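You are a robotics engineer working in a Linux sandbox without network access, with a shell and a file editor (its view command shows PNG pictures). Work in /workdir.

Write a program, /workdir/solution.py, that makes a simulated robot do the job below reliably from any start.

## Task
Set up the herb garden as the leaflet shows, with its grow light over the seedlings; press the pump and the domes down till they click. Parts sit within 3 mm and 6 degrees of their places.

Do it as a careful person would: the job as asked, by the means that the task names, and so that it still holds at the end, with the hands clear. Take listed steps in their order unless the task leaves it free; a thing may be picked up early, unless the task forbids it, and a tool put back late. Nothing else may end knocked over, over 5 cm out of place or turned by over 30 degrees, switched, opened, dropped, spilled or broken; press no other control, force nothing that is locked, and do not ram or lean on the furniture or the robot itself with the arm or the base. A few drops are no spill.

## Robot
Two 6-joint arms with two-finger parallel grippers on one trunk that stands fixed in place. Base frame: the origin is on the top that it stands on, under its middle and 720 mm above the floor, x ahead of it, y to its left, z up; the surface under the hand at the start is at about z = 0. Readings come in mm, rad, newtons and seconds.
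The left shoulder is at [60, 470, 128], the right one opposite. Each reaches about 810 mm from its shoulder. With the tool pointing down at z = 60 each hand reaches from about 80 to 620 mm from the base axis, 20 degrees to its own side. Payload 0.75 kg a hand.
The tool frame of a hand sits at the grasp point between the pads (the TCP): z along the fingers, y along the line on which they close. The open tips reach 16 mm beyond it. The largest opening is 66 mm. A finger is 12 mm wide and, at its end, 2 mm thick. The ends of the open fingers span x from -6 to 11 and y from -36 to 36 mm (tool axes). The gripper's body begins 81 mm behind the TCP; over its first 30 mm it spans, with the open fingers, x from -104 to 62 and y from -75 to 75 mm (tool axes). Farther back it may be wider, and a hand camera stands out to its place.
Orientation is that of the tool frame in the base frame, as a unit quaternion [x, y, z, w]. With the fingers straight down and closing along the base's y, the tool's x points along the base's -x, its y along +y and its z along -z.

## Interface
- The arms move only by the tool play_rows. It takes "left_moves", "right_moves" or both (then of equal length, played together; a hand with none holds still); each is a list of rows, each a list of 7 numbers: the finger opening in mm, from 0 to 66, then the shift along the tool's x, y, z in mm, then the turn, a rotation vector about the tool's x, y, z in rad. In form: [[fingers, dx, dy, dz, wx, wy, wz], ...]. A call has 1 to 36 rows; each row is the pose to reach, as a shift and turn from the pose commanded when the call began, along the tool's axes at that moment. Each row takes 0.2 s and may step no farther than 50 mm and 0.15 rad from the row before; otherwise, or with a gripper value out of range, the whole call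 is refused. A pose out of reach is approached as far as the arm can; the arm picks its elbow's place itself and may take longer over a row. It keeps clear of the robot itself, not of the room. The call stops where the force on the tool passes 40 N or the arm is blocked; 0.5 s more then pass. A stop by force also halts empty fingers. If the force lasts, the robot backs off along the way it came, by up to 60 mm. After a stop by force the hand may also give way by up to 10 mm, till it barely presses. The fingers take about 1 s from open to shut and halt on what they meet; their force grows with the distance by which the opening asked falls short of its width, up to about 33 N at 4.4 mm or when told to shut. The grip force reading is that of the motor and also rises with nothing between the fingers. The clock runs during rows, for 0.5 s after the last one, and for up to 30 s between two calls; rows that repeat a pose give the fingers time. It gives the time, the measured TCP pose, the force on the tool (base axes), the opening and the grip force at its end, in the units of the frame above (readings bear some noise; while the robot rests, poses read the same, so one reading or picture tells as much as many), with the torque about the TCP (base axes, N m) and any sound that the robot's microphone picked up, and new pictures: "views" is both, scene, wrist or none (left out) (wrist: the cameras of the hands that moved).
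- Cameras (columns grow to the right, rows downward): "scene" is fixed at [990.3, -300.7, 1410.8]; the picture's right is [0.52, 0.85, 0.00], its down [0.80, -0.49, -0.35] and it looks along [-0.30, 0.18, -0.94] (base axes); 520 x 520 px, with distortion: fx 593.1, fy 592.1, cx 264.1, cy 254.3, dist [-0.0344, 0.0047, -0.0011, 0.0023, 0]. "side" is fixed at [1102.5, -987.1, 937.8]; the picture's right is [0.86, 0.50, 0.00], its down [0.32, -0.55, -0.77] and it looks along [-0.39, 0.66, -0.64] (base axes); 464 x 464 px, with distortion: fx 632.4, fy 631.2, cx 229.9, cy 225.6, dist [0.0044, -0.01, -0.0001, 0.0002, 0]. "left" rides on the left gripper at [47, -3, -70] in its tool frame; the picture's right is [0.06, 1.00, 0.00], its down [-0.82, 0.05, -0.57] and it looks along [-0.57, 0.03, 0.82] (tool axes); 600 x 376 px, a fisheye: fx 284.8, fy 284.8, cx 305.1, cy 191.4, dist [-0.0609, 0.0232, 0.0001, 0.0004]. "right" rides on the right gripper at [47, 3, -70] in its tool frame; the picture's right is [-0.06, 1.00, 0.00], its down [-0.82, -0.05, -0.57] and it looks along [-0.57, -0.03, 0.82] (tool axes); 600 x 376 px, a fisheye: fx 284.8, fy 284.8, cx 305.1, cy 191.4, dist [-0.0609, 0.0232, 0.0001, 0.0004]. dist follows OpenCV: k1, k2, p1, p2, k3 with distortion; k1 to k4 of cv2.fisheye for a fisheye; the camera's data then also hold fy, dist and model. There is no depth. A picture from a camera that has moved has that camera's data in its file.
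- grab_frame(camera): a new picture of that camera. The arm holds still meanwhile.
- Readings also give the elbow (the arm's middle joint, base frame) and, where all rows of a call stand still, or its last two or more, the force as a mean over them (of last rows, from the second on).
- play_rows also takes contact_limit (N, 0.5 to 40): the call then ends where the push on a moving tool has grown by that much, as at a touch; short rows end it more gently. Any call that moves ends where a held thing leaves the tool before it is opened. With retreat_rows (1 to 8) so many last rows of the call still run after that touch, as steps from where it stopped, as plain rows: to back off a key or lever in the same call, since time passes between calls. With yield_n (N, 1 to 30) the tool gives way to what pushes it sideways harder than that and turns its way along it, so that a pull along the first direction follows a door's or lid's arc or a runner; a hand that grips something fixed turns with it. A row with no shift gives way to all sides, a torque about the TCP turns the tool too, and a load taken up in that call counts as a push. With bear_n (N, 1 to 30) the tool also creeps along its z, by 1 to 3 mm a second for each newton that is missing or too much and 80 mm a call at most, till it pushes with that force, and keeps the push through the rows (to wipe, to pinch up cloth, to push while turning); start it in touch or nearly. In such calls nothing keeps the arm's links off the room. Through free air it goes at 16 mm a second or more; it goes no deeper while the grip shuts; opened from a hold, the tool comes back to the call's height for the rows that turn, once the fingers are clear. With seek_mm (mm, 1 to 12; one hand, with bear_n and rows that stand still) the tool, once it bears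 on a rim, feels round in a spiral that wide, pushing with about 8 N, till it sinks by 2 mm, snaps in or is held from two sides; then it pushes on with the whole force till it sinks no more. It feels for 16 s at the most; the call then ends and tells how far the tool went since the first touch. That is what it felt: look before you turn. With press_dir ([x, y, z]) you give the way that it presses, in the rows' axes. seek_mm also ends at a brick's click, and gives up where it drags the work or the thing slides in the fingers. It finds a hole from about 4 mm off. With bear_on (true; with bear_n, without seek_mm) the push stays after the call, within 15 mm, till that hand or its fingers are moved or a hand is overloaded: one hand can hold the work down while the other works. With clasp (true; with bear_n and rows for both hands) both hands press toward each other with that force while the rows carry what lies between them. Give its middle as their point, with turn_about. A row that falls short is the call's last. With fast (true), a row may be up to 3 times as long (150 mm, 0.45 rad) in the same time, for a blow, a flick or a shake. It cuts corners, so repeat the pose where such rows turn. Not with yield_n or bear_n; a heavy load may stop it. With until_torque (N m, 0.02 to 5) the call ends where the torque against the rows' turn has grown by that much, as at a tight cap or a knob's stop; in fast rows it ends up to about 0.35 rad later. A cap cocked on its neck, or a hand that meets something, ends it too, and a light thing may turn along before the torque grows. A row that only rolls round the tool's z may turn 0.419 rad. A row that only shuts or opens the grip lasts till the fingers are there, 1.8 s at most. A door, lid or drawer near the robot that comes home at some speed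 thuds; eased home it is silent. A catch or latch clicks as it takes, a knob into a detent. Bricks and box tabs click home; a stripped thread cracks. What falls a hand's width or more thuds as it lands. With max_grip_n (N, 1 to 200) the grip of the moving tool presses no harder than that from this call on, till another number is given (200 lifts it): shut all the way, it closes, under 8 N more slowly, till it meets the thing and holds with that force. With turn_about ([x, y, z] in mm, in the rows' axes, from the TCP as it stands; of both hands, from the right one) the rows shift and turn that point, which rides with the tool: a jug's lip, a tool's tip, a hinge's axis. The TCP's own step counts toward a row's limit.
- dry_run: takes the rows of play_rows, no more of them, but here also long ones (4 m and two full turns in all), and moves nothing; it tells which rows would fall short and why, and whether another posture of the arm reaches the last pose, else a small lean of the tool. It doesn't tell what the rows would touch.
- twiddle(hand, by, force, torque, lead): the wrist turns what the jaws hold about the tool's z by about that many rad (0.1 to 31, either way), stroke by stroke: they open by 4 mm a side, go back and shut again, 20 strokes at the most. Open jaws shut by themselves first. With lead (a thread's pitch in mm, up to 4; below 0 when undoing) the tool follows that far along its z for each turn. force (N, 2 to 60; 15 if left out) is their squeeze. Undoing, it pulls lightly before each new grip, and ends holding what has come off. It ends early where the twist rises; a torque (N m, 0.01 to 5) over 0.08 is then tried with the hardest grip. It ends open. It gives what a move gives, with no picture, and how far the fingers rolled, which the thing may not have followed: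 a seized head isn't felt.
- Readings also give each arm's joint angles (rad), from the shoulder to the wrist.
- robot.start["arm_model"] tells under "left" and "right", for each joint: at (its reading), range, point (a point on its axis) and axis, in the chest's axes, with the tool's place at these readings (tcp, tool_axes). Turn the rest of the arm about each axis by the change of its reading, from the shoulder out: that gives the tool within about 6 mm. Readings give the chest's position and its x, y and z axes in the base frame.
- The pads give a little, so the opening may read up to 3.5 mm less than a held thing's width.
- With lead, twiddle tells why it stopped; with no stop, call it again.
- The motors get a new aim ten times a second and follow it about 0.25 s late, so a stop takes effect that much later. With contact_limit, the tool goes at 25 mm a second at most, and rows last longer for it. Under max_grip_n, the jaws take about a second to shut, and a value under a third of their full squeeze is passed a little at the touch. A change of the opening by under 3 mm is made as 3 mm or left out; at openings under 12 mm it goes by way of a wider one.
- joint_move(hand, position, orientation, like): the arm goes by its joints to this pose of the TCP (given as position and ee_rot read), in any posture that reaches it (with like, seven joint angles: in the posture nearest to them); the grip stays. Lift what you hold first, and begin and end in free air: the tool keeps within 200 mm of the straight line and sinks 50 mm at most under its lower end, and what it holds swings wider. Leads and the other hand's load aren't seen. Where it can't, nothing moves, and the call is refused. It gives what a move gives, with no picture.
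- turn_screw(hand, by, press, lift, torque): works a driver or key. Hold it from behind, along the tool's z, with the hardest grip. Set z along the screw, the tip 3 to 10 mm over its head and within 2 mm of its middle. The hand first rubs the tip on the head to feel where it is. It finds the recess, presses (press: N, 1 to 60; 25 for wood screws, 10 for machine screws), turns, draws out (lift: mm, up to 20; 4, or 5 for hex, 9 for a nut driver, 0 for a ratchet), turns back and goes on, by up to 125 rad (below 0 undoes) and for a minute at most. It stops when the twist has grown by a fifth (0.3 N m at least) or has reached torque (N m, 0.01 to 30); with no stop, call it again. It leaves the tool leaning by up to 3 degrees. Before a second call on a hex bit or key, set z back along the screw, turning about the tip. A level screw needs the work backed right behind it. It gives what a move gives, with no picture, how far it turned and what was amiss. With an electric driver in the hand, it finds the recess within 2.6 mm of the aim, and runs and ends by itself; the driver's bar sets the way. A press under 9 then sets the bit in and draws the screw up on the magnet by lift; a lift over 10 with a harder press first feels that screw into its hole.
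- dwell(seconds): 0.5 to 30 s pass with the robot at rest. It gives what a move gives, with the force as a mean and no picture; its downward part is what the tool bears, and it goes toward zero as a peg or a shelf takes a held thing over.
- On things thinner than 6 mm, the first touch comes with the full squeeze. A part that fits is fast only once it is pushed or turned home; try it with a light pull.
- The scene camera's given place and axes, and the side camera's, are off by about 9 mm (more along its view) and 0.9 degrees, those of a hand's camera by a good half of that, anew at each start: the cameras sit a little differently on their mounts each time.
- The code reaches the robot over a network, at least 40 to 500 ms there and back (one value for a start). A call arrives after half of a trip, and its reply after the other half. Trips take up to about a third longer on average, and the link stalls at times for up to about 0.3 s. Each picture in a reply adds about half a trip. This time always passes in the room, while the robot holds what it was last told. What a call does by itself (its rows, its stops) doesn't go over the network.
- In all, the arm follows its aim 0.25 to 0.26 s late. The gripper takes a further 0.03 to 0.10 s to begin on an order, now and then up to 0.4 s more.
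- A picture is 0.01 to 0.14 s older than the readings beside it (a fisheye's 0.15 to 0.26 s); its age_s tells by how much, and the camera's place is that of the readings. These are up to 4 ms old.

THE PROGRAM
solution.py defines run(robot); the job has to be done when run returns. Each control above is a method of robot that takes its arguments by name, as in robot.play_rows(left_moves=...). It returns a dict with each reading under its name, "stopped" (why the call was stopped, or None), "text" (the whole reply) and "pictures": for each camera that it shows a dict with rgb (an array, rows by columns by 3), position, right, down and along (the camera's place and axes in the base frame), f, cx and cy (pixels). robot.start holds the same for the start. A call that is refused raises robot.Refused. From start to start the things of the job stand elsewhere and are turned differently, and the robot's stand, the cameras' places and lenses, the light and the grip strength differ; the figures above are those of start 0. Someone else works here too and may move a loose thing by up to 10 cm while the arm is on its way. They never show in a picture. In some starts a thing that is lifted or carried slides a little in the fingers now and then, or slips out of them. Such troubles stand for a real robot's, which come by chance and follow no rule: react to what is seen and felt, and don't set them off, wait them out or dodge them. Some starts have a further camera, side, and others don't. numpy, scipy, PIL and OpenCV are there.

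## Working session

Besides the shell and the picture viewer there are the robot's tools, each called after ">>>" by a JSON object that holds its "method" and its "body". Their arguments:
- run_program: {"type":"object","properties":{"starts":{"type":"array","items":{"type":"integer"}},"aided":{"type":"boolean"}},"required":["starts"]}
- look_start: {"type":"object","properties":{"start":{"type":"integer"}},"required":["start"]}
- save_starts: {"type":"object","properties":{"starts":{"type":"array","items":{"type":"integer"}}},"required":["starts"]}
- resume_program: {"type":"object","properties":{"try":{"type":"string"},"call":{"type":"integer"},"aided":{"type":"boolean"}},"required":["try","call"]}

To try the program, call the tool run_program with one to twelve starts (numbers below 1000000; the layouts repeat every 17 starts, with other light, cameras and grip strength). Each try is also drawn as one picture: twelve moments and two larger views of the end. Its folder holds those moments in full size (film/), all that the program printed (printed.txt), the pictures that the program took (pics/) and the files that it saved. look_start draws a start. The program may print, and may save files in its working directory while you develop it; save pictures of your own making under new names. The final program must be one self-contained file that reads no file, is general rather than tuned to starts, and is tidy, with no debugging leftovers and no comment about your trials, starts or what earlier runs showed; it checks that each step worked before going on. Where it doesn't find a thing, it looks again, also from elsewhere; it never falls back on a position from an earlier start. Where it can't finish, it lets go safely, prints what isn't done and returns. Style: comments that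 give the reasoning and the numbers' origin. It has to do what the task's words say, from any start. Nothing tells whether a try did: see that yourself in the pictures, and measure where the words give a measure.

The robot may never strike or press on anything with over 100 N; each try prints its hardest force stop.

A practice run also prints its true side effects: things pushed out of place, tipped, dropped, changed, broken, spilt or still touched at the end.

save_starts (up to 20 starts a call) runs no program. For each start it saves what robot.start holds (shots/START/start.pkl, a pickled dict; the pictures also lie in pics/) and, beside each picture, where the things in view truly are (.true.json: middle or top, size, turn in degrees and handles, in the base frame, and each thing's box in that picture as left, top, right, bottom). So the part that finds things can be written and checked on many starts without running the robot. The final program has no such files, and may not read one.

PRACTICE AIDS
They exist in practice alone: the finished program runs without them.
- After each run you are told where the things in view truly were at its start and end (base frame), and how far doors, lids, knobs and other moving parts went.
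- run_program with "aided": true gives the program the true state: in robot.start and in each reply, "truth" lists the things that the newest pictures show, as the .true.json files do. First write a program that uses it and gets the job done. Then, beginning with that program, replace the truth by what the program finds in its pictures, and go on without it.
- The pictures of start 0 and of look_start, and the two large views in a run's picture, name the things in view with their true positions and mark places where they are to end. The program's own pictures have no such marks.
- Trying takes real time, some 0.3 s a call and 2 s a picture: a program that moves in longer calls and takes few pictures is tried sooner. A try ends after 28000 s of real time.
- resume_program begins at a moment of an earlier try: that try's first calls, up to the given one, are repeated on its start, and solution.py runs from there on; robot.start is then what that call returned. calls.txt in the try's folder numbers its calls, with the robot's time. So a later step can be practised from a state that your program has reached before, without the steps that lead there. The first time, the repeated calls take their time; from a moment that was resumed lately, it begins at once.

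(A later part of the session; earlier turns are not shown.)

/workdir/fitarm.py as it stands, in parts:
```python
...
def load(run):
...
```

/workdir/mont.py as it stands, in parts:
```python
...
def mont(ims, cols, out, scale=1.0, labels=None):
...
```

```bash
cd /workdir && cat src/10_geometry.py src/20_camera.py src/30_calibration.py
```

```text
"""Set up the herb garden as its leaflet shows.

Units are mm, radians and newtons; poses are 4 x 4 matrices in the base frame.
"""
import itertools

import cv2
import numpy as np
from scipy.spatial.transform import Rotation

DEG = np.pi / 180
X, Y, Z = np.eye(3)


class Trouble(Exception):
    """A step did not work out; the text says which."""


# ---------------------------------------------------------------- geometry

def rot_x(a):
    c, s = np.cos(a), np.sin(a)
    return np.array([[1.0, 0, 0], [0, c, -s], [0, s, c]])


def rot_y(a):
    c, s = np.cos(a), np.sin(a)
    return np.array([[c, 0, s], [0, 1.0, 0], [-s, 0, c]])


def rot_z(a):
    c, s = np.cos(a), np.sin(a)
    return np.array([[c, -s, 0], [s, c, 0], [0, 0, 1.0]])


def turn(vector):
    """The rotation matrix of a rotation vector."""
    return cv2.Rodrigues(np.array(vector, float))[0]


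def turn_of(matrix):
    """The rotation vector of a rotation matrix."""
    return Rotation.from_matrix(matrix).as_rotvec()


def pose(place=(0, 0, 0), axes=None):
    result = np.eye(4)
    result[:3, 3] = place
    if axes is not None:
        result[:3, :3] = axes
    return result


def inverse(frame):
    return pose(-frame[:3, :3].T @ frame[:3, 3], frame[:3, :3].T)


def apply(frame, points):
    return np.asarray(points, float) @ frame[:3, :3].T + frame[:3, 3]


def local(frame, points):
    return (np.asarray(points, float) - frame[:3, 3]) @ frame[:3, :3]


def shifted(frame, shift):
    return pose(frame[:3, 3] + shift, frame[:3, :3])


def twisted(frame, twist):
    """The frame turned about its own origin by twist[:3] and moved by twist[3:] (base axes)."""
    return pose(frame[:3, 3] + twist[3:], turn(twist[:3]) @ frame[:3, :3])


def twist_to(start, goal):
    return np.r_[turn_of(goal[:3, :3] @ start[:3, :3].T), goal[:3, 3] - start[:3, 3]]


def norm(vectors):
    return np.sqrt(np.sum(np.square(vectors), axis=-1))


def unit(vectors):
    vectors = np.asarray(vectors, float)
    return vectors / (norm(vectors)[..., None] + 1e-12)


def angle_between(a, b):
    return np.arccos(np.clip(np.sum(unit(a) * unit(b), axis=-1), -1, 1))


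def cross_matrix(v):
    zero = np.zeros(v.shape[:-1])
    x, y, z = v[..., 0], v[..., 1], v[..., 2]
    return np.stack([zero, -z, y, z, zero, -x, -y, x, zero], -1).reshape(v.shape + (3,))


def hand_axes(heading, lean, roll=0.0):
    """Tool axes with the fingers leaning from straight down toward the heading."""
    return rot_z(heading) @ rot_y(np.pi - lean) @ rot_z(roll)


# -------------------------------------------------------------- kinematics
# Link lengths and joint ranges are those of robot.start["arm_model"]. The six angles used here
# are waist, shoulder, elbow, forearm roll, wrist pitch and wrist roll; the left arm reports
# waist and rolls with the opposite sign.

SIDES = ("left", "right")
SHOULDER = {"left": np.array([60.0, 470, 128]), "right": np.array([60.0, -470, 128])}
UPPER_ARM = np.array([59.55, 0, 300])
UPPER_LENGTH, FOREARM, HAND = norm(UPPER_ARM), 300.0, 200.0
CRANK = np.arctan2(UPPER_ARM[0], UPPER_ARM[2])
JOINT_LOW = np.array([-3.05, -1.81, 0.03, -3.05, -1.83, -3.05])
JOINT_HIGH = np.array([3.05, 1.22, 3.10, 3.05, 2.19, 3.05])


def chain(side, q):
    """The tool's pose, and a point on each joint's axis with that axis."""
    base = SHOULDER[side]
    waist = rot_z(q[0])
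    elbow = base + waist @ rot_y(q[1]) @ UPPER_ARM
    forearm = waist @ rot_y(q[1] + q[2])
    wrist = elbow + forearm[:, 2] * FOREARM
    rolled = forearm @ rot_z(q[3])
    tool = rolled @ rot_y(q[4]) @ rot_z(q[5])
    points = np.array([base, base, elbow, elbow, wrist, wrist])
    axes = np.array([Z, waist[:, 1], waist[:, 1], forearm[:, 2], rolled[:, 1], tool[:, 2]])
    return pose(wrist + tool[:, 2] * HAND, tool), points, axes


def forward(side, q):
    return chain(side, q)[0]


def joints_for(side, tools):
    """Joint angles (elbow up, wrist bent down) for one tool pose or a stack; NaN out of reach."""
    axes = tools[..., :3, :3]
    wrist = tools[..., :3, 3] - axes[..., 2] * HAND - SHOULDER[side]
    cosine = (np.sum(wrist ** 2, -1) - UPPER_LENGTH ** 2 - FOREARM ** 2) / (2 * UPPER_LENGTH * FOREARM)
    bend = np.arccos(np.where(np.abs(cosine) <= 1, cosine, np.nan))
    waist = np.arctan2(wrist[..., 1], wrist[..., 0])
    shoulder = (np.arctan2(norm(wrist[..., :2]), wrist[..., 2]) - CRANK
                - np.arctan2(FOREARM * np.sin(bend), UPPER_LENGTH + FOREARM * np.cos(bend)))
    slope = shoulder + bend + CRANK
    cw, sw, cs, ss = np.cos(waist), np.sin(waist), np.cos(slope), np.sin(slope)
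    forearm = np.stack([cw * cs, sw * cs, -ss, -sw, cw, 0 * cw, cw * ss, sw * ss, cs], -1)
    m = forearm.reshape(axes.shape) @ axes
    return np.stack([waist, shoulder, bend + CRANK, np.arctan2(m[..., 1, 2], m[..., 0, 2]),
                     np.arccos(np.clip(m[..., 2, 2], -1, 1)), np.arctan2(m[..., 2, 1], -m[..., 2, 0])], -1)


# ----------------------------------------------------------------- cameras

class View:
    """One picture with its lens and the camera's pose (axes: right, down, along)."""

    def __init__(self, name, picture):
        self.name = name
        self.rgb = picture["rgb"]
        self.focal = np.array([picture["f"], picture.get("fy", picture["f"])])
        self.centre = np.array([picture["cx"], picture["cy"]])
        self.dist = np.r_[picture.get("dist", []), np.zeros(5)]
        self.fisheye = picture.get("model") == "fisheye"
        axes = np.array([picture["right"], picture["down"], picture["along"]]).T
        self.pose = pose(picture["position"], Rotation.from_matrix(axes).as_matrix())
        self.q = None          # a hand camera's joint readings, tool pose and finger opening
        self.tool = None
        self.opening = None
        self.cache = {}

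    @property
    def place(self):
        return self.pose[:3, 3]

    def _stretch(self, angle):
        k, square = self.dist, angle * angle
        return 1 + square * (k[0] + square * (k[1] + square * (k[2] + square * k[3])))

    def pixels_of(self, seen):
        """Pixels of points given in the camera's axes."""
        if self.fisheye:
            radius = norm(seen[..., :2]) + 1e-9
            angle = np.arctan2(radius, seen[..., 2])
            return seen[..., :2] * (angle * self._stretch(angle) / radius)[..., None] * self.focal + self.centre
        k = self.dist
        depth = np.maximum(seen[..., 2], 1e-6)
        x, y = np.clip(seen[..., 0] / depth, -2, 2), np.clip(seen[..., 1] / depth, -2, 2)
        square = x * x + y * y
        gain = 1 + square * (k[0] + square * (k[1] + square * k[4]))
        return np.stack([x * gain + 2 * k[2] * x * y + k[3] * (square + 2 * x * x),
                         y * gain + k[2] * (square + 2 * y * y) + 2 * k[3] * x * y], -1) * self.focal + self.centre

    def project(self, points):
        return self.pixels_of(local(self.pose, points))

    def bearings(self, pixels):
        """Unit rays through pixels, in the camera's axes."""
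        flat = (np.asarray(pixels, float) - self.centre) / self.focal
        if self.fisheye:
            radius = norm(flat) + 1e-9
            angle = radius
            for _ in range(8):
                angle = radius / self._stretch(angle)
            return np.concatenate([flat * (np.sin(angle) / radius)[..., None], np.cos(angle)[..., None]], -1)
        ray = np.concatenate([flat, np.ones(flat.shape[:-1] + (1,))], -1)
        for _ in range(6):
            ray[..., :2] += flat - (self.pixels_of(ray) - self.centre) / self.focal
        return unit(ray)

    def rays(self, pixels):
        return self.bearings(pixels) @ self.pose[:3, :3].T

    def at_height(self, pixels, height):
        rays = self.rays(pixels)
        return self.place + rays * ((height - self.place[2]) / rays[..., 2])[..., None]


# ------------------------------------------------------------- calibration
# The joints' zeros are off by a degree or two and a hand camera sits some millimetres off its
# given place, but both stay the same during a run. They are found by bundle adjustment: features
# of the room, seen from many postures, must each stay in one place.

def features(view, free):
    """Bearings and RootSIFT descriptors of the picture's features where the mask is free."""
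    grey = cv2.cvtColor(view.rgb, cv2.COLOR_RGB2GRAY)
    keys, codes = cv2.SIFT_create(900, contrastThreshold=0.012).detectAndCompute(grey, free.astype(np.uint8))
    if len(keys) < 2:
        return np.zeros((0, 3)), np.zeros((0, 128), np.float32)
    pixels = np.array([key.pt for key in keys]) - 0.25      # OpenCV's SIFT reports a quarter pixel too far
    return view.bearings(pixels), np.sqrt(codes / codes.sum(1, keepdims=True))


def matches(view_a, found_a, view_b, found_b):
    """Index pairs of features that look alike and fit one motion of the camera."""
    if min(len(found_a[0]), len(found_b[0])) < 15:
        return []
    likeness = found_a[1] @ found_b[1].T
    a = np.arange(len(likeness))
    b = likeness.argmax(1)
    second, best = np.partition(likeness, -2, axis=1)[:, -2:].T
    keep = (likeness.argmax(0)[b] == a) & (1 - best < 0.6 * (1 - second))
    a, b = a[keep], b[keep]
    ray_a, ray_b = found_a[0][a], found_b[0][b]
    plane = unit(np.cross(view_b.place - view_a.place, ray_a @ view_a.pose[:3, :3].T))
    # The readings are good to some degrees, which bounds how far a match lies off its epipolar plane.
    keep = (np.abs(np.sum(plane * (ray_b @ view_b.pose[:3, :3].T), 1)) < 0.2) & (ray_a[:, 2] > 0.3) & (ray_b[:, 2] > 0.3)
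    a, b, ray_a, ray_b = a[keep], b[keep], ray_a[keep], ray_b[keep]
    if len(a) < 12:
        return []
    _, fits = cv2.findEssentialMat(ray_a[:, :2] / ray_a[:, 2:], ray_b[:, :2] / ray_b[:, 2:], np.eye(3),
                                   cv2.RANSAC, 0.99, 0.005, 300)
    if fits is None or np.count_nonzero(fits) < 11:
        return []
    return list(zip(a[fits[:, 0] > 0], b[fits[:, 0] > 0]))


def feature_tracks(views, found):
    """Lists of (view, feature) that show one and the same point."""
    parent = {}

    def root(node):
        while parent.setdefault(node, node) != node:
            node = parent[node]
        return node

    for i, j in itertools.combinations(range(len(views)), 2):
        if views[i].pose[:3, 2] @ views[j].pose[:3, 2] > 0.3:
            for a, b in matches(views[i], found[i], views[j], found[j]):
                parent[root((i, a))] = root((j, b))
    groups = {}
    for node in list(parent):
        groups.setdefault(root(node), []).append(node)
    return [group for group in groups.values() if len({i for i, _ in group}) == len(group)]


def camera_and_slopes(side, q, mount, error):
    """A hand camera's pose for an arm's twelve errors (joints, mount), and its slopes by them."""
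    tool, points, axes = chain(side, q + error[:6])
    camera = tool @ twisted(mount, error[6:])
    slopes = np.zeros((6, 12))
    slopes[:3, :6] = axes.T
    slopes[3:, :6] = np.cross(axes, camera[:3, 3] - points).T
    slopes[:3, 6:9] = slopes[3:, 9:] = tool[:3, :3]
    return camera, slopes


def adjust(views, found, mounts):
    """Each arm's twelve errors, and how unsure they leave a point just ahead of its camera (mm)."""
    tracks = feature_tracks(views, found)
    if len(tracks) < 100:
        raise Trouble("the hand cameras see too little to calibrate the arms")
    n, m = len(views), len(tracks)
    view_of = np.array([i for track in tracks for i, _ in track])
    point_of = np.array([k for k, track in enumerate(tracks) for _ in track])
    seen = np.array([found[i][0][f] for track in tracks for i, f in track])
    sideways = unit(np.cross(seen, Y))
    across = np.stack([sideways, np.cross(seen, sideways)], 1)
    # A point is a direction and an inverse distance from its first camera, so that far ones are no trouble.
    anchor = np.array([views[track[0][0]].place for track in tracks])
    direction = np.array([views[i].pose[:3, :3] @ found[i][0][f] for (i, f), *_ in tracks])
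    nearness = np.full(m, 1 / 1500)
    # Unknowns: both arms' errors, then each picture's own small error from the readings' noise.
    spread = np.r_[np.tile([1.5 * DEG] * 6 + [0.6 * DEG] * 3 + [5] * 3, 2), np.tile([0.06 * DEG] * 3 + [0.3] * 3, n)]
    errors = np.zeros(len(spread))
    for step in range(24):
        tolerance = max(0.9, 20 * 0.78 ** step) / views[0].focal[0]
        cameras, slopes = np.zeros((n, 4, 4)), np.c_[np.zeros((6 * n, 24)), np.eye(6 * n)]
        for i, view in enumerate(views):
            first = 12 * SIDES.index(view.name)
            camera, slopes[6 * i:6 * i + 6, first:first + 12] = camera_and_slopes(
                view.name, view.q, mounts[view.name], errors[first:first + 12])
            cameras[i] = twisted(camera, errors[24 + 6 * i:30 + 6 * i])
        base = anchor[point_of] - cameras[view_of, :3, 3]
        ray = direction[point_of] + nearness[point_of, None] * base
        by_ray = across @ cameras[view_of, :3, :3].transpose(0, 2, 1) / norm(ray)[:, None, None]
        miss = (by_ray @ ray[:, :, None])[:, :, 0]
        by_end = by_ray - (by_ray @ unit(ray)[:, :, None]) * unit(ray)[:, None, :]
        swing = unit(np.cross(direction, [0.1, 0.2, 1]))
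        swings = np.stack([swing, np.cross(direction, swing)], 2)
        root = (2 / tolerance / (1 + (norm(miss) / tolerance) ** 2))[:, None, None]
        by_camera = root * np.concatenate([by_ray @ cross_matrix(ray), -by_end * nearness[point_of, None, None]], 2)
        by_point = root * np.concatenate([by_end @ swings[point_of], by_end @ base[:, :, None]], 2)
        miss = root * miss[:, :, None]
        point_info, point_pull = np.tile(np.diag([10, 10, 1e5]), (m, 1, 1)), np.zeros((m, 3, 1))
        np.add.at(point_info, point_of, by_point.transpose(0, 2, 1) @ by_point)
        np.add.at(point_pull, point_of, by_point.transpose(0, 2, 1) @ miss)
        info, pull = np.zeros((n, n, 6, 6)), np.zeros((n, 6, 1))
        np.add.at(info, (view_of, view_of), by_camera.transpose(0, 2, 1) @ by_camera)
        np.add.at(pull, view_of, by_camera.transpose(0, 2, 1) @ miss)
        # The points are eliminated (Schur complement), which leaves a small system.
        whiten = np.linalg.inv(np.linalg.cholesky(point_info))
        link = np.zeros((m, n, 3, 6))
        link[point_of, view_of] = whiten[point_of] @ by_point.transpose(0, 2, 1) @ by_camera
        link = link.transpose(0, 2, 1, 3).reshape(3 * m, 6 * n)
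        point_pull = (whiten @ point_pull).ravel()
        info = slopes.T @ (info.transpose(0, 2, 1, 3).reshape(6 * n, 6 * n) - link.T @ link) @ slopes + np.diag(spread ** -2.0)
        pull = slopes.T @ (pull.ravel() - link.T @ point_pull) + errors / spread ** 2
        change = -np.linalg.solve(info, pull) * (step >= 2)     # at first the points settle alone
        errors += change
        moved = -(whiten.transpose(0, 2, 1) @ (point_pull + link @ (slopes @ change)).reshape(m, 3, 1))
        direction = unit(direction + (swings @ moved[:, :2])[:, :, 0])
        nearness = np.clip(nearness + moved[:, 2, 0], 1e-5, 1 / 60)
    doubt = np.linalg.inv(info)[:24, :24]
    unsure = 0.0
    for i in range(n):
        twist = slopes[6 * i:6 * i + 6, :24]
        ahead = twist[3:] - cross_matrix(100 * cameras[i, :3, 2]) @ twist[:3]
        unsure = max(unsure, np.sqrt(np.trace(ahead @ doubt @ ahead.T)))
    return {"left": errors[:12], "right": errors[12:24]}, unsure
```

```bash
cd /workdir && ls start0/pics shots/0 shots/0/pics runs/002_start0 && cat runs/002_start0/printed.txt | head -30; cat mont.py; cat start0/pics/000_scene.json | head -c 1500
```

```text
runs/002_start0:
calls.txt
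film
film.png
log.pkl
pics
printed.txt
solution.py

shots/0:
pics
start.pkl

shots/0/pics:
000_left.json
000_left.png
000_left.true.json
000_right.json
000_right.png
000_right.true.json
000_scene.json
000_scene.png
000_scene.true.json
000_side.json
000_side.png
000_side.true.json

start0/pics:
000_left.json
000_left.png
000_right.json
000_right.png
000_scene.json
000_scene.png
000_side.json
000_side.png
/workdir/runs/002_start0 ['Refused', 'start']
right [ 380 -330  220] err [ 1.4  0.6 -6. ] [-0.   0.8  0. ] F [11.5, 5.0, 4.1] None 2.4 2.4
time_s: 2.4
left_position: [306.1, 178.8, 237.9]
left_ee_rot: [0.0, 1.0, 0.003, -0.003]
left_ft_force: [-0.8, 1.0, -1.7]
left_mean force: [-1.43, 0.94, -1.3]
left_wrist_torque: [0.01, -0.07, 0.01]
left_width: 66.0
left_finger_force: 0.1
left_joint angles: [0.869, 0.082, 0.0, 1.438, 0.0, 1.632, 0.867]
left_elbow: [114.1, 406.1, 422.0]
right_position: [381.4, -329.4, 214.0]
right_ee_rot: [-0.174, 0.985, 0.001, -0.007]
right_ft_force: [11.5, 5.0, 4.1]
right_mean force: [12.12, 5.86, 4.44]
right_wrist_torque: [-0.19, 0.18, -0.03]
right_width: 66.0
right_finger_force: 0.2
right_joint angles: [0.408, -0.017, 0.0, 1.641, 0.007, 1.534, 0.058]
right_elbow: [109.9, -448.0, 429.2]
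right joints allow a turn about the tool's z of: [2.967, -2.967]
chest position: [0.2, -0.0, 128.2]
chest axes: [[1.0, 0.0, 0.0], [0.0, 1.0, 0.0], [0.0, 0.0, 1.0]]
dict_keys(['stopped', 'text', 'time_s', 'left_position', 'left_ee_rot', 'left_ft_force', 'left_mean force', 'left_wrist_torque', 'left_width', 'left_finger_force', 'left_joint angles', 'left_elbow', 'right_position', 'right_ee_rot', 'right_ft_force', 'right_mean force', 'right_wrist_torque', 'right_width', 'right_finger_force', 'right_joint angles', 'right_elbow', "right joints allow a turn about the tool's z of", 'chest position', 'chest axes', 'truth', 'pictures'])
{'stopped': None, 'text': 'right hand would fall short: row 1 (row 1: the arm is stretched; short by 218.0 mm and 0.0 rad; no clear posture reaches the last pose from here)', 'right hand would fall short': 'row 1 (row 1: the arm is stretched; short by 218.0 mm and 0.0 rad; no clear posture reaches the last pose from here)', 'truth': [{'name': 'herb garden tank', 'centre': [465.0, -40.0, 43.0], 'size': [278.0, 115.0, 85.0], 'yaw': 94.0, 'tilt': 0, 'foot_top_z': [0.0, 85.0]}, {'name': 'level float', 'centre': [570.0, -290.0, 61.0], 'size': [21.0, 21.0, 105.0], 'yaw': 90.0, 'tilt': 0, 'foot_top_z': [8.0, 113.0]}, {'name': 'garden deck', 'centre': [387.0, -341.0, 26.0], 'size': [241.0, 107.0, 22.0], 'yaw': 90.0, 'tilt': 0, 'foot_top_z': [15.0, 37.0]}, {'name': 'net pot', 'centre': [498.0, -330.0, 36.0], 'size': [56.0, 53.0, 55.0], 'yaw': -78.0, 'tilt': 0, 'foot_top_z': [8.0, 63.0]}, {'name': 'basil seedling', 'centre': [647.0, 292.0, 19.0], 'size': [39.0, 39.0, 75.0], 'yaw': -87.0, 'tilt': 80, 'foot_top_z': [-13.0, 51.0]}, {'name': 'net pot', 'centre': [633.0, -505.0, 23.0], 'size': [56.0, 53.0, 55.0], 'yaw': -127.0, 'tilt': 76, 'foot_top_z': [-21.0,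 66.0]}, {'name': 'basil seedling', 'centre': [543.0, 308.0, 46.0], 'size': [39.0, 39.0, 75.0], 'yaw': 89.0, 'tilt': 0, 'foot_top_z': [8.0, 83.0]}, {'name': 'net pot', 'centre': [495.0, -522.0, 23.0], 'size': [56.0, 53.0, 55.0], 'yaw': 164.0, 'tilt': 76, 'foot_top_z': [-21.0, 66.0]}, {'name': 'basil seedling', 'centre': [626.0, 424.0, 38.0], 'size': [39.0, 39.0, 75.0], 'yaw': -1.0, 'tilt': 0, 'foot_top_z': [0.0, 75.0]}, {'name': 'grow light', 'centre': [456.0, 287.0, 17.0], 'size': [237.0, 18.0, 212.0], 'yaw': 89.0, 'tilt': 90, 'foot_top_z': [8.0, 26.0]}, {'name': 'water pump', 'centre': [576.0, -405.0, 24.0], 'size': [40.0, 30.0, 31.0], 'yaw': 178.0, 'tilt': 0, 'foot_top_z': [8.0, 39.0]}, {'name': 'seedling dome', 'centre': [461.0, 240.0, 39.0], 'size': [55.0, 52.0, 61.0], 'yaw': 89.0, 'tilt': 0, 'foot_top_z': [8.0, 69.0]}, {'name': 'seedling dome', 'centre': [612.0, 142.0, 35.0], 'size': [55.0, 52.0, 61.0], 'yaw': -75.0, 'tilt': 9, 'foot_top_z': [-1.0, 70.0]}, {'name': 'seedling dome', 'centre': [465.0, 388.0, 39.0], 'size': [55.0, 52.0, 61.0], 'yaw': 89.0, 'tilt': 0, 'foot_top_z': [8.0, 69.0]}, {'name': 'deck board', 'centre': [462.0, -341.0, 8.0], 'size': [260.0, 280.0, 15.0], 'yaw': 90.0, 'tilt': 0, 'foot_top_z': [0.0, 15.0]}, {'name': 'seedling board', 'centre': [467.0, 287.0, 4.0], 'size': [260.0, 280.0, 8.0], 'yaw': 89.0, 'tilt': 0, 'foot_top_z': [0.0, 8.0]}], 'pictures': {}}
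right [ 400 -340  100] err [0.8 0.4 6.5] [ 0.7 -0.8  0. ] F [2.4, 0.7, 5.7] None 4.9 1.9
right [ 480 -330  110] err [-2.5  0.4  2.5] [ 0.6 -0.4  0. ] F [-13.5, -3.4, -2.5] None 6.6 1.6
right [ 560 -400   80] err [-1.1  1.8  1.6] [ 0.7 -0.1  0.1] F [-15.5, -2.7, -0.4] None 8.6 2.1
right [ 560 -400  160] err [  0.    1.  -19.5] [0.4 2.2 0.1] F [-2.2, -0.1, -6.9] None 10.3 2.0
import sys, cv2, numpy as np, os
def mont(ims, cols, out, scale=1.0, labels=None):
    ims=[cv2.resize(i,None,fx=scale,fy=scale,interpolation=cv2.INTER_CUBIC) if scale!=1 else i.copy() for i in ims]
    h=max(i.shape[0] for i in ims); w=max(i.shape[1] for i in ims)
    rows=(len(ims)+cols-1)//cols
    M=np.zeros((rows*h,cols*w,3),np.uint8)
    for k,i in enumerate(ims):
        i=np.ascontiguousarray(i)
        if labels: cv2.putText(i,str(labels[k]),(4,18),0,0.6,(0,255,255),2)
        M[k//cols*h:k//cols*h+i.shape[0],k%cols*w:k%cols*w+i.shape[1]]=i
    cv2.imwrite(out,M)
if __name__=='__main__':
    out,cols,scale=sys.argv[1],int(sys.argv[2]),float(sys.argv[3])
    mont([cv2.imread(f) for f in sys.argv[4:]],cols,out,scale,[os.path.basename(f)[:-4] for f in sys.argv[4:]])
{"position": [990.3, -300.7, 1410.8], "right": [0.5192, 0.8547, 0.0], "down": [0.7996, -0.4857, -0.3532], "along": [-0.3019, 0.1834, -0.9355], "f": 593.1, "cx": 264.1, "cy": 254.3, "fy": 592.1, "dist": [-0.0344, 0.0047, -0.0011, 0.0023, 0], "model": "radial", "age_s": 0.036}
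```

View /workdir/start0/pics/000_scene.png

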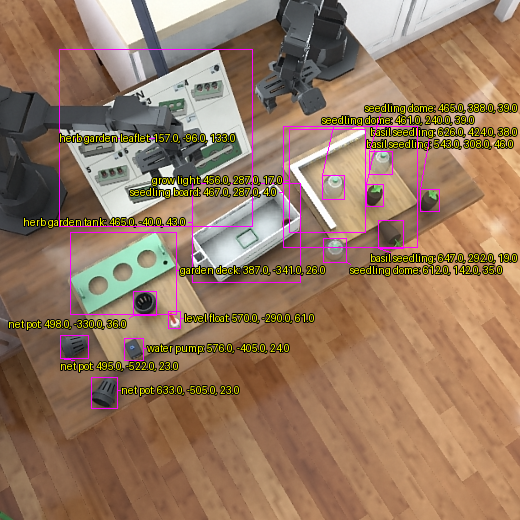

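View /workdir/view/s0.png

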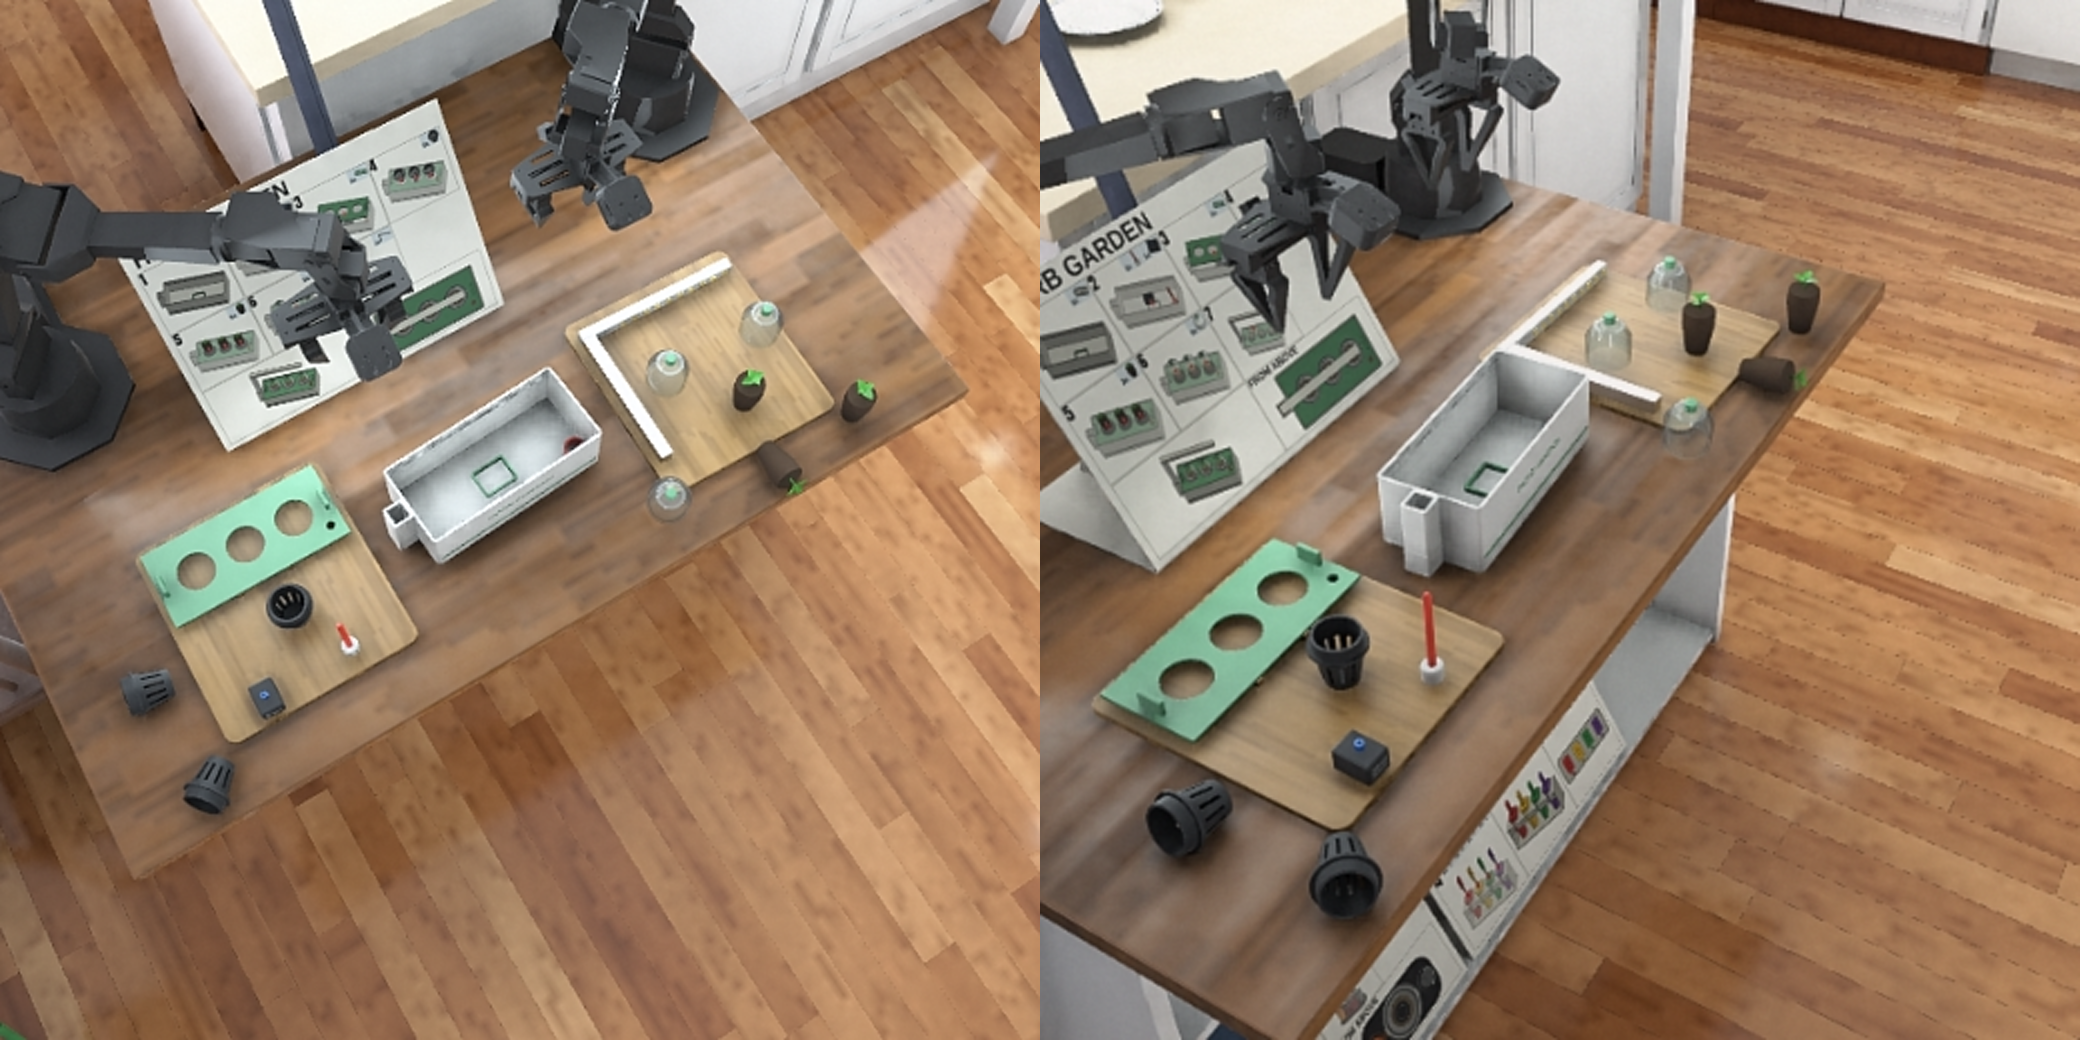

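```bash
cd /workdir && python3 - <<'E'
import cv2,glob
from mont import mont
ims=[cv2.imread(f'shots/{i}/pics/000_right.png') for i in range(16)]
mont(ims,4,'view/a.png',0.8,[str(i) for i in range(16)])
E
```

```text
(no output)
```

View /workdir/view/a.png

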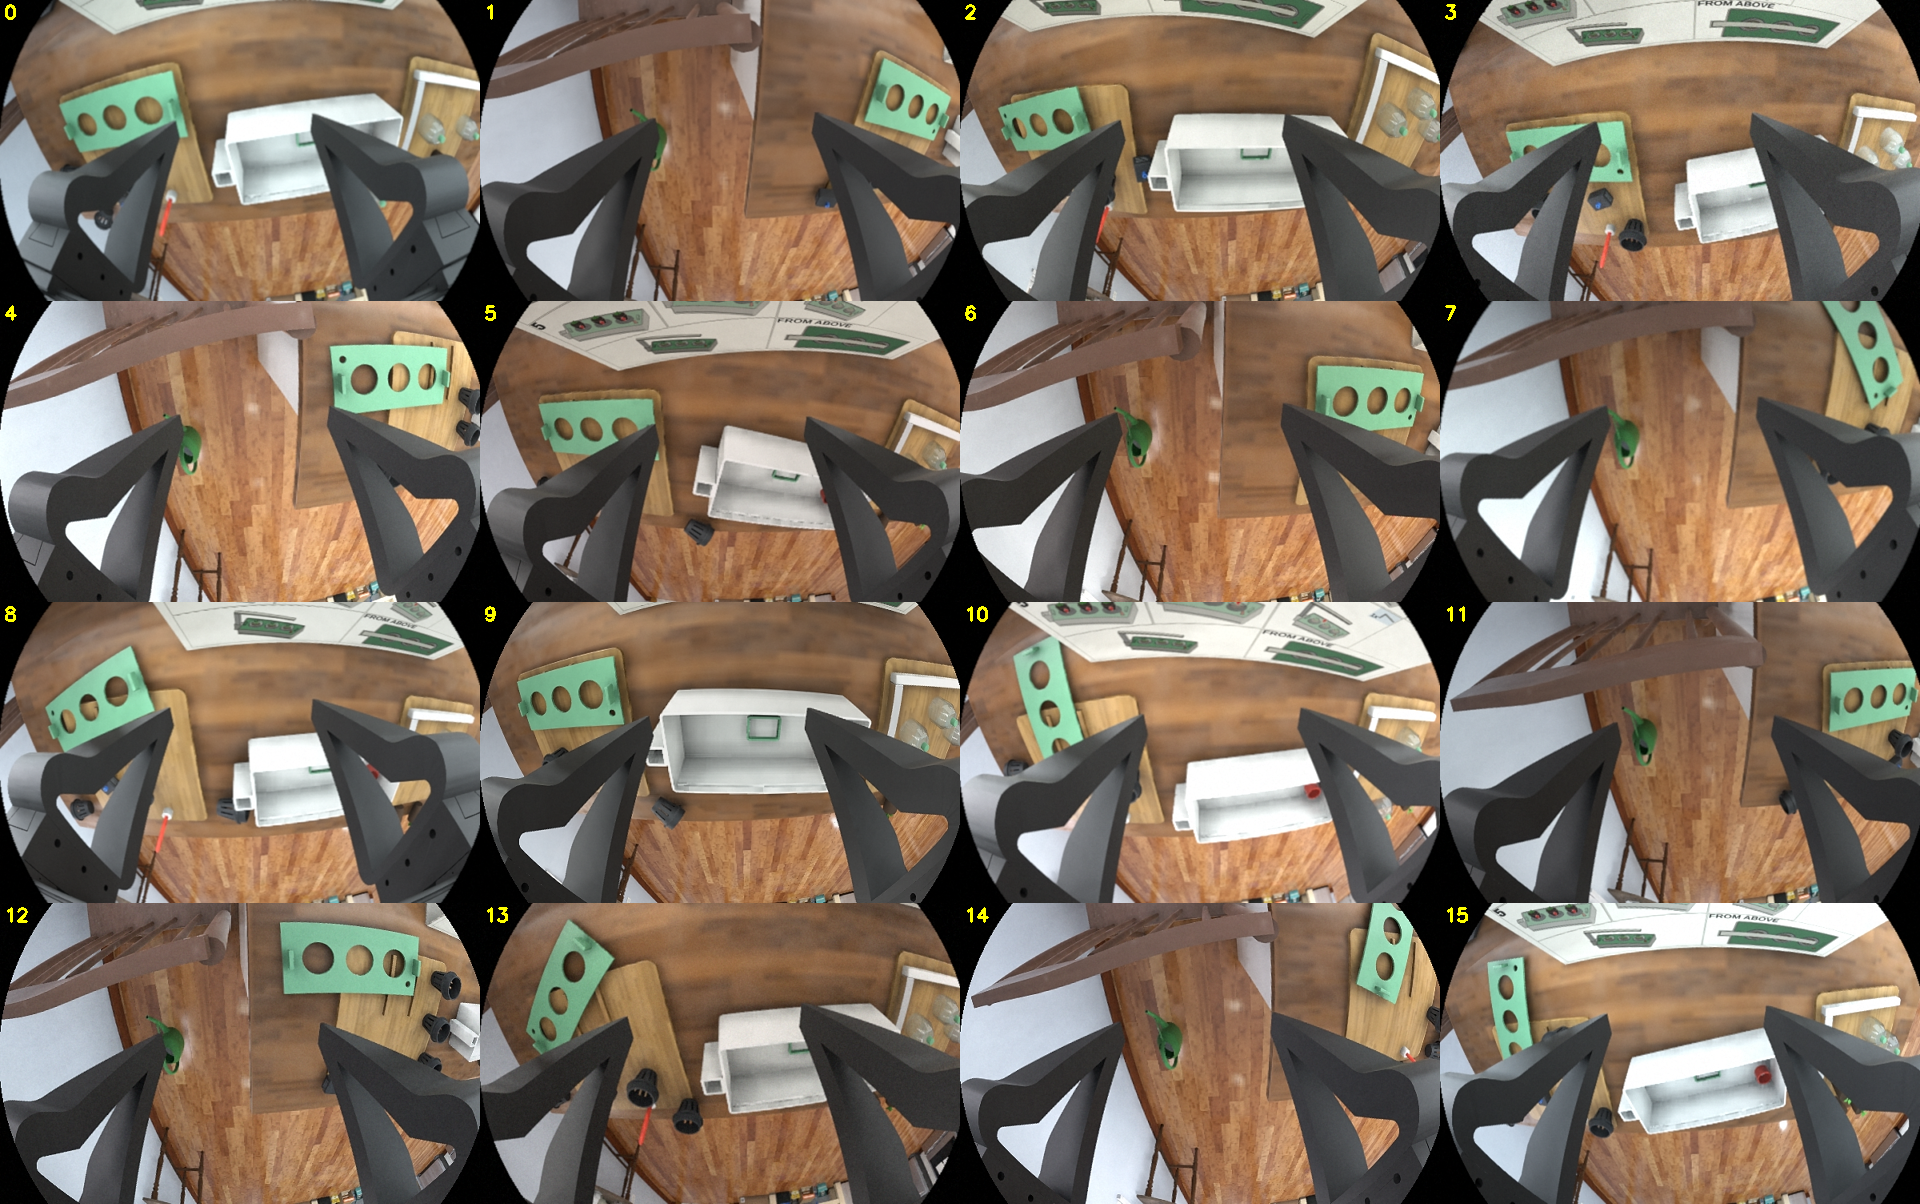

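```bash
cd /workdir && cat fric.py tcal.py && cat solution.py && python3 - <<'E'
import pickle
s=pickle.load(open('shots/0/start.pkl','rb'))
print(s.keys()); print(s['text'][:1500])
for k,v in s['pictures'].items(): print(k,{a:b for a,b in v.items() if a!='rgb'})
E
```

```text
from fitarm import *
for run in ['runs/003_start13','runs/003_start7','runs/003_start9']:
    D,S=pickle.load(open(run+'/D.pkl','rb'))
    for s in('left','right'):
        d=[x for x in D if x['s']==s]
        tau=np.array([jac(s,x['t']).T@(x['F']*[1e-3,1e-3,1e-3,1,1,1]) for x in d]); e=np.degrees([x['cmd']-x['t'] for x in d]); g=np.array([grav(s,x['t']) for x in d]); dq=np.degrees([x['d'] for x in d])
        print(run,s)
        for j in range(6):
            ok=np.abs(dq[:,j])>1.5
            A=np.c_[np.ones(ok.sum()),np.sign(dq[ok,j]),g[ok,j]]
            if j in(0,5): A=A[:,:2]
            c=np.linalg.lstsq(A,e[ok,j],rcond=None)[0]; c2=np.linalg.lstsq(A,tau[ok,j],rcond=None)[0]
            A3=np.c_[np.ones(len(e)),tau[:,j],g[:,j]]; c3=np.linalg.lstsq(A3,e[:,j],rcond=None)[0]
            print('  j',j,'e~[1,sgn,g]',c,'res %.2f'%np.std(A@c-e[ok,j]),'| tau~',c2,'res %.2f'%np.std(A@c2-tau[ok,j]),'| e~[1,tau,g]',c3,'res %.2f'%np.std(A3@c3-e[:,j]),'g %.1f+-%.1f'%(g[:,j].mean(),g[:,j].std()))
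from core import *
import pickle,time,sys
np.set_printoptions(linewidth=200,suppress=True,precision=2)
M={'left':pose([47.5,-2.64,-69.5],turn(np.radians([-28.08,-26.44,83.63]))),'right':pose([46.6,3.3,-70.2],turn(np.radians([-26.88,-28.52,90.2])))}
for run in ['runs/003_start13','runs/003_start7','runs/003_start9']:
    L=pickle.load(open(run+'/log.pkl','rb')); B=pickle.load(open(run+'/ba.pkl','rb'))
    V=[]
    for e in L:
        s=e['side']; o=e['out']
        if s and s in o['pictures']:
            v=View(s,o['pictures'][s]); v.q=(joints_for(s,pose(o[s+'_position'],Rotation.from_quat(o[s+'_ee_rot']).as_matrix()))+joints_for(s,v.pose@inverse(M[s])))/2; V.append(v)
    del L
    t=time.time(); F=[features(v,B['masks'][v.name]>0) for v in V]; print('feat',(time.time()-t)/len(V))
    ref,u=adjust(V[::2],F[::2],M); print(run,u)
    for s in SIDES: print('  ',ref[s]*([1/DEG]*9+[1]*3))
    rng=np.random.default_rng(0)
    for n in(7,10,10,13):
        idx=np.r_[rng.choice([i for i,v in enumerate(V) if v.name=='left'],n,False),rng.choice([i for i,v in enumerate(V) if v.name=='right'],n,False)]
        t=time.time(); e,u=adjust([V[i] for i in idx],[F[i] for i in idx],M)
        o=''
        for s in SIDES:
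            q=joints_for(s,pose([480,100*(1 if s=='left' else -1),60],hand_axes(-.7*(1 if s=='left' else -1),.3)))
            o+=f' {s} tool {twist_to(forward(s,q+ref[s][:6]),forward(s,q+e[s][:6]))*([1/DEG]*3+[1]*3)} mount {(e[s]-ref[s])[9:]}'
        print(n,'u %.2f t %.1f'%(u,time.time()-t),o)
import pickle, os, time, sys, threading
sys.path.insert(0,'/workdir')
from kin import *
np.set_printoptions(linewidth=200,suppress=True,precision=2)
def run(robot):
    tm=threading.Timer(420,lambda:os._exit(3)); tm.daemon=True; tm.start()
    f=open('log.txt','w'); side='right'; S={}
    def meas(o): return np.array(o[side+'_position']),Rot.from_quat(o[side+'_ee_rot']).as_matrix()
    def rep(o,tag):
        p,R=meas(o); t=ik(side,p,R); tc=ik(side,S['p'],S['R'])
        print(tag,'cmd',S['p'],'err',p-S['p'],'dq',np.degrees(t-tc),'F',o[side+'_ft_force'],o['stopped'],o['time_s'],file=f,flush=True)
    def jm(p,R):
        o=robot.joint_move(hand=side,position=[float(v) for v in p],orientation=[float(v) for v in Rot.from_matrix(R).as_quat()]); S['p']=np.array(p,float); S['R']=R; rep(o,'jm'); return o
    def mv(d,n=1,hold=0,w=66,tag='mv',**kw):
        v=S['R'].T@np.array(d,float)
        rows=[[w,*[float(x) for x in v*k/n],0,0,0] for k in range(1,n+1)]; rows+=rows[-1:]*hold
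        o=robot.play_rows(right_moves=rows,**kw); S['p']=S['p']+d; rep(o,f'{tag}{d}'); return o
    jm([400,-450,280],lean(0,0))
    o=jm([480,-130,230],lean(40,30)); print(o['text'][:200],file=f)
    rep(robot.dwell(seconds=1),'dwell'); rep(robot.dwell(seconds=3),'dwell')
    for k in range(4): mv([0,0,-8])
    for k in range(5): mv([0,0,-1])
    for k in range(10): mv([0,0,4])
    for k in range(4): mv([0,0,-8])
    for k in range(5): mv([1,-1,0])
    for k in range(5): mv([-1,1,0])
    for k in range(5): mv([1,1,0])
    for k in range(5): mv([-1,-1,0])
    for k in range(3):
        mv([0,-100,30],4); mv([0,100,-30],4)
    mv([0,0,50],2); rep(robot.dwell(seconds=1),'dwell'); rep(robot.dwell(seconds=3),'dwell')
    mv([0,0,-50],2); rep(robot.dwell(seconds=1),'dwell'); rep(robot.dwell(seconds=3),'dwell')
    jm([330,-560,150],lean(-20,0))
    mv([0,0,-110],5,w=0)
    o=mv([0,0,-50],25,w=0,contact_limit=3); print(o['text'],file=f)
    mv([0,0,0],2,w=0); mv([0,0,10],2,w=0); mv([0,0,30],2,w=0); mv([0,0,30],2,w=0); mv([0,0,-20],2,w=0)
    o=mv([0,0,0],12,w=0,bear_n=10); print(o['text'],file=f)
    o=mv([0,0,0],20,w=0,bear_n=10)
    o=mv([0,0,0],20,w=0,bear_n=25); print(o['text'],file=f)
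    mv([0,0,0],2,w=0); mv([0,0,30],2,w=0); mv([0,0,60],2,w=0); mv([0,0,-20],2,w=0)
    jm([330,-560,150],lean(-20,0))
    tm.cancel()
dict_keys(['stopped', 'text', 'time_s', 'left_position', 'left_ee_rot', 'left_ft_force', 'left_wrist_torque', 'left_width', 'left_finger_force', 'left_joint angles', 'left_elbow', 'right_position', 'right_ee_rot', 'right_ft_force', 'right_wrist_torque', 'right_width', 'right_finger_force', 'right_joint angles', 'right_elbow', 'chest position', 'chest axes', 'pictures', 'arm_model'])
time_s: 0.0
left_position: [306.2, 178.8, 237.7]
left_ee_rot: [0.0, 1.0, 0.003, -0.003]
left_ft_force: [-0.6, -0.1, -0.6]
left_wrist_torque: [-0.02, -0.03, 0.01]
left_width: 66.0
left_finger_force: 0.0
left_joint angles: [0.869, 0.082, 0.0, 1.438, 0.0, 1.632, 0.867]
left_elbow: [114.1, 406.1, 422.0]
right_position: [329.9, -128.8, 236.8]
right_ee_rot: [-0.001, 1.0, -0.004, -0.004]
right_ft_force: [-0.8, 0.3, -0.6]
right_wrist_torque: [0.04, -0.02, -0.01]
right_width: 66.0
right_finger_force: 0.1
right_joint angles: [0.902, 0.278, 0.0, 1.171, 0.0, 1.705, 0.899]
right_elbow: [147.1, -360.0, 399.9]
chest position: [0.2, -0.0, 128.2]
chest axes: [[1.0, -0.0002, 0.0], [0.0002, 1.0, 0.0], [0.0, 0.0, 1.0]]
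scene {'position': array([ 990.3, -300.7, 1410.8]), 'right': array([0.5192, 0.8547, 0.    ]), 'down': array([ 0.7996, -0.4857, -0.3532]), 'along': array([-0.3019,  0.1834, -0.9355]), 'f': 593.1, 'cx': 264.1, 'cy': 254.3, 'fy': 592.1, 'dist': array([-0.0344,  0.0047, -0.0011,  0.0023,  0.    ]), 'model': 'radial', 'age_s': 0.036}
right {'position': array([ 283.3, -124.1,  307.3]), 'right': array([ 0.0594,  0.9982, -0.0103]), 'down': array([ 0.821 , -0.043 ,  0.5693]), 'along': array([ 0.5678, -0.0422, -0.8221]), 'f': 284.8, 'cx': 305.1, 'cy': 191.4, 'fy': 284.8, 'dist': array([-0.0609,  0.0232,  0.0001,  0.0004]), 'model': 'fisheye', 'age_s': 0.203}
left {'position': array([260. , 176.1, 307.1]), 'right': array([-0.0573,  0.9983,  0.0078]), 'down': array([0.8202, 0.0426, 0.5704]), 'along': array([ 0.5691,  0.0391, -0.8213]), 'f': 284.8, 'cx': 305.1, 'cy': 191.4, 'fy': 284.8, 'dist': array([-0.0609,  0.0232,  0.0001,  0.0004]), 'model': 'fisheye', 'age_s': 0.208}
side {'position': array([1102.5, -987.1,  937.8]), 'right': array([0.8632, 0.5049, 0.    ]), 'down': array([ 0.3231, -0.5524, -0.7684]), 'along': array([-0.3879,  0.6633, -0.6399]), 'f': 632.4, 'cx': 229.9, 'cy': 225.6, 'fy': 631.2, 'dist': array([ 0.0044, -0.01  , -0.0001,  0.0002,  0.    ]), 'model': 'radial', 'age_s': 0.029}
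```

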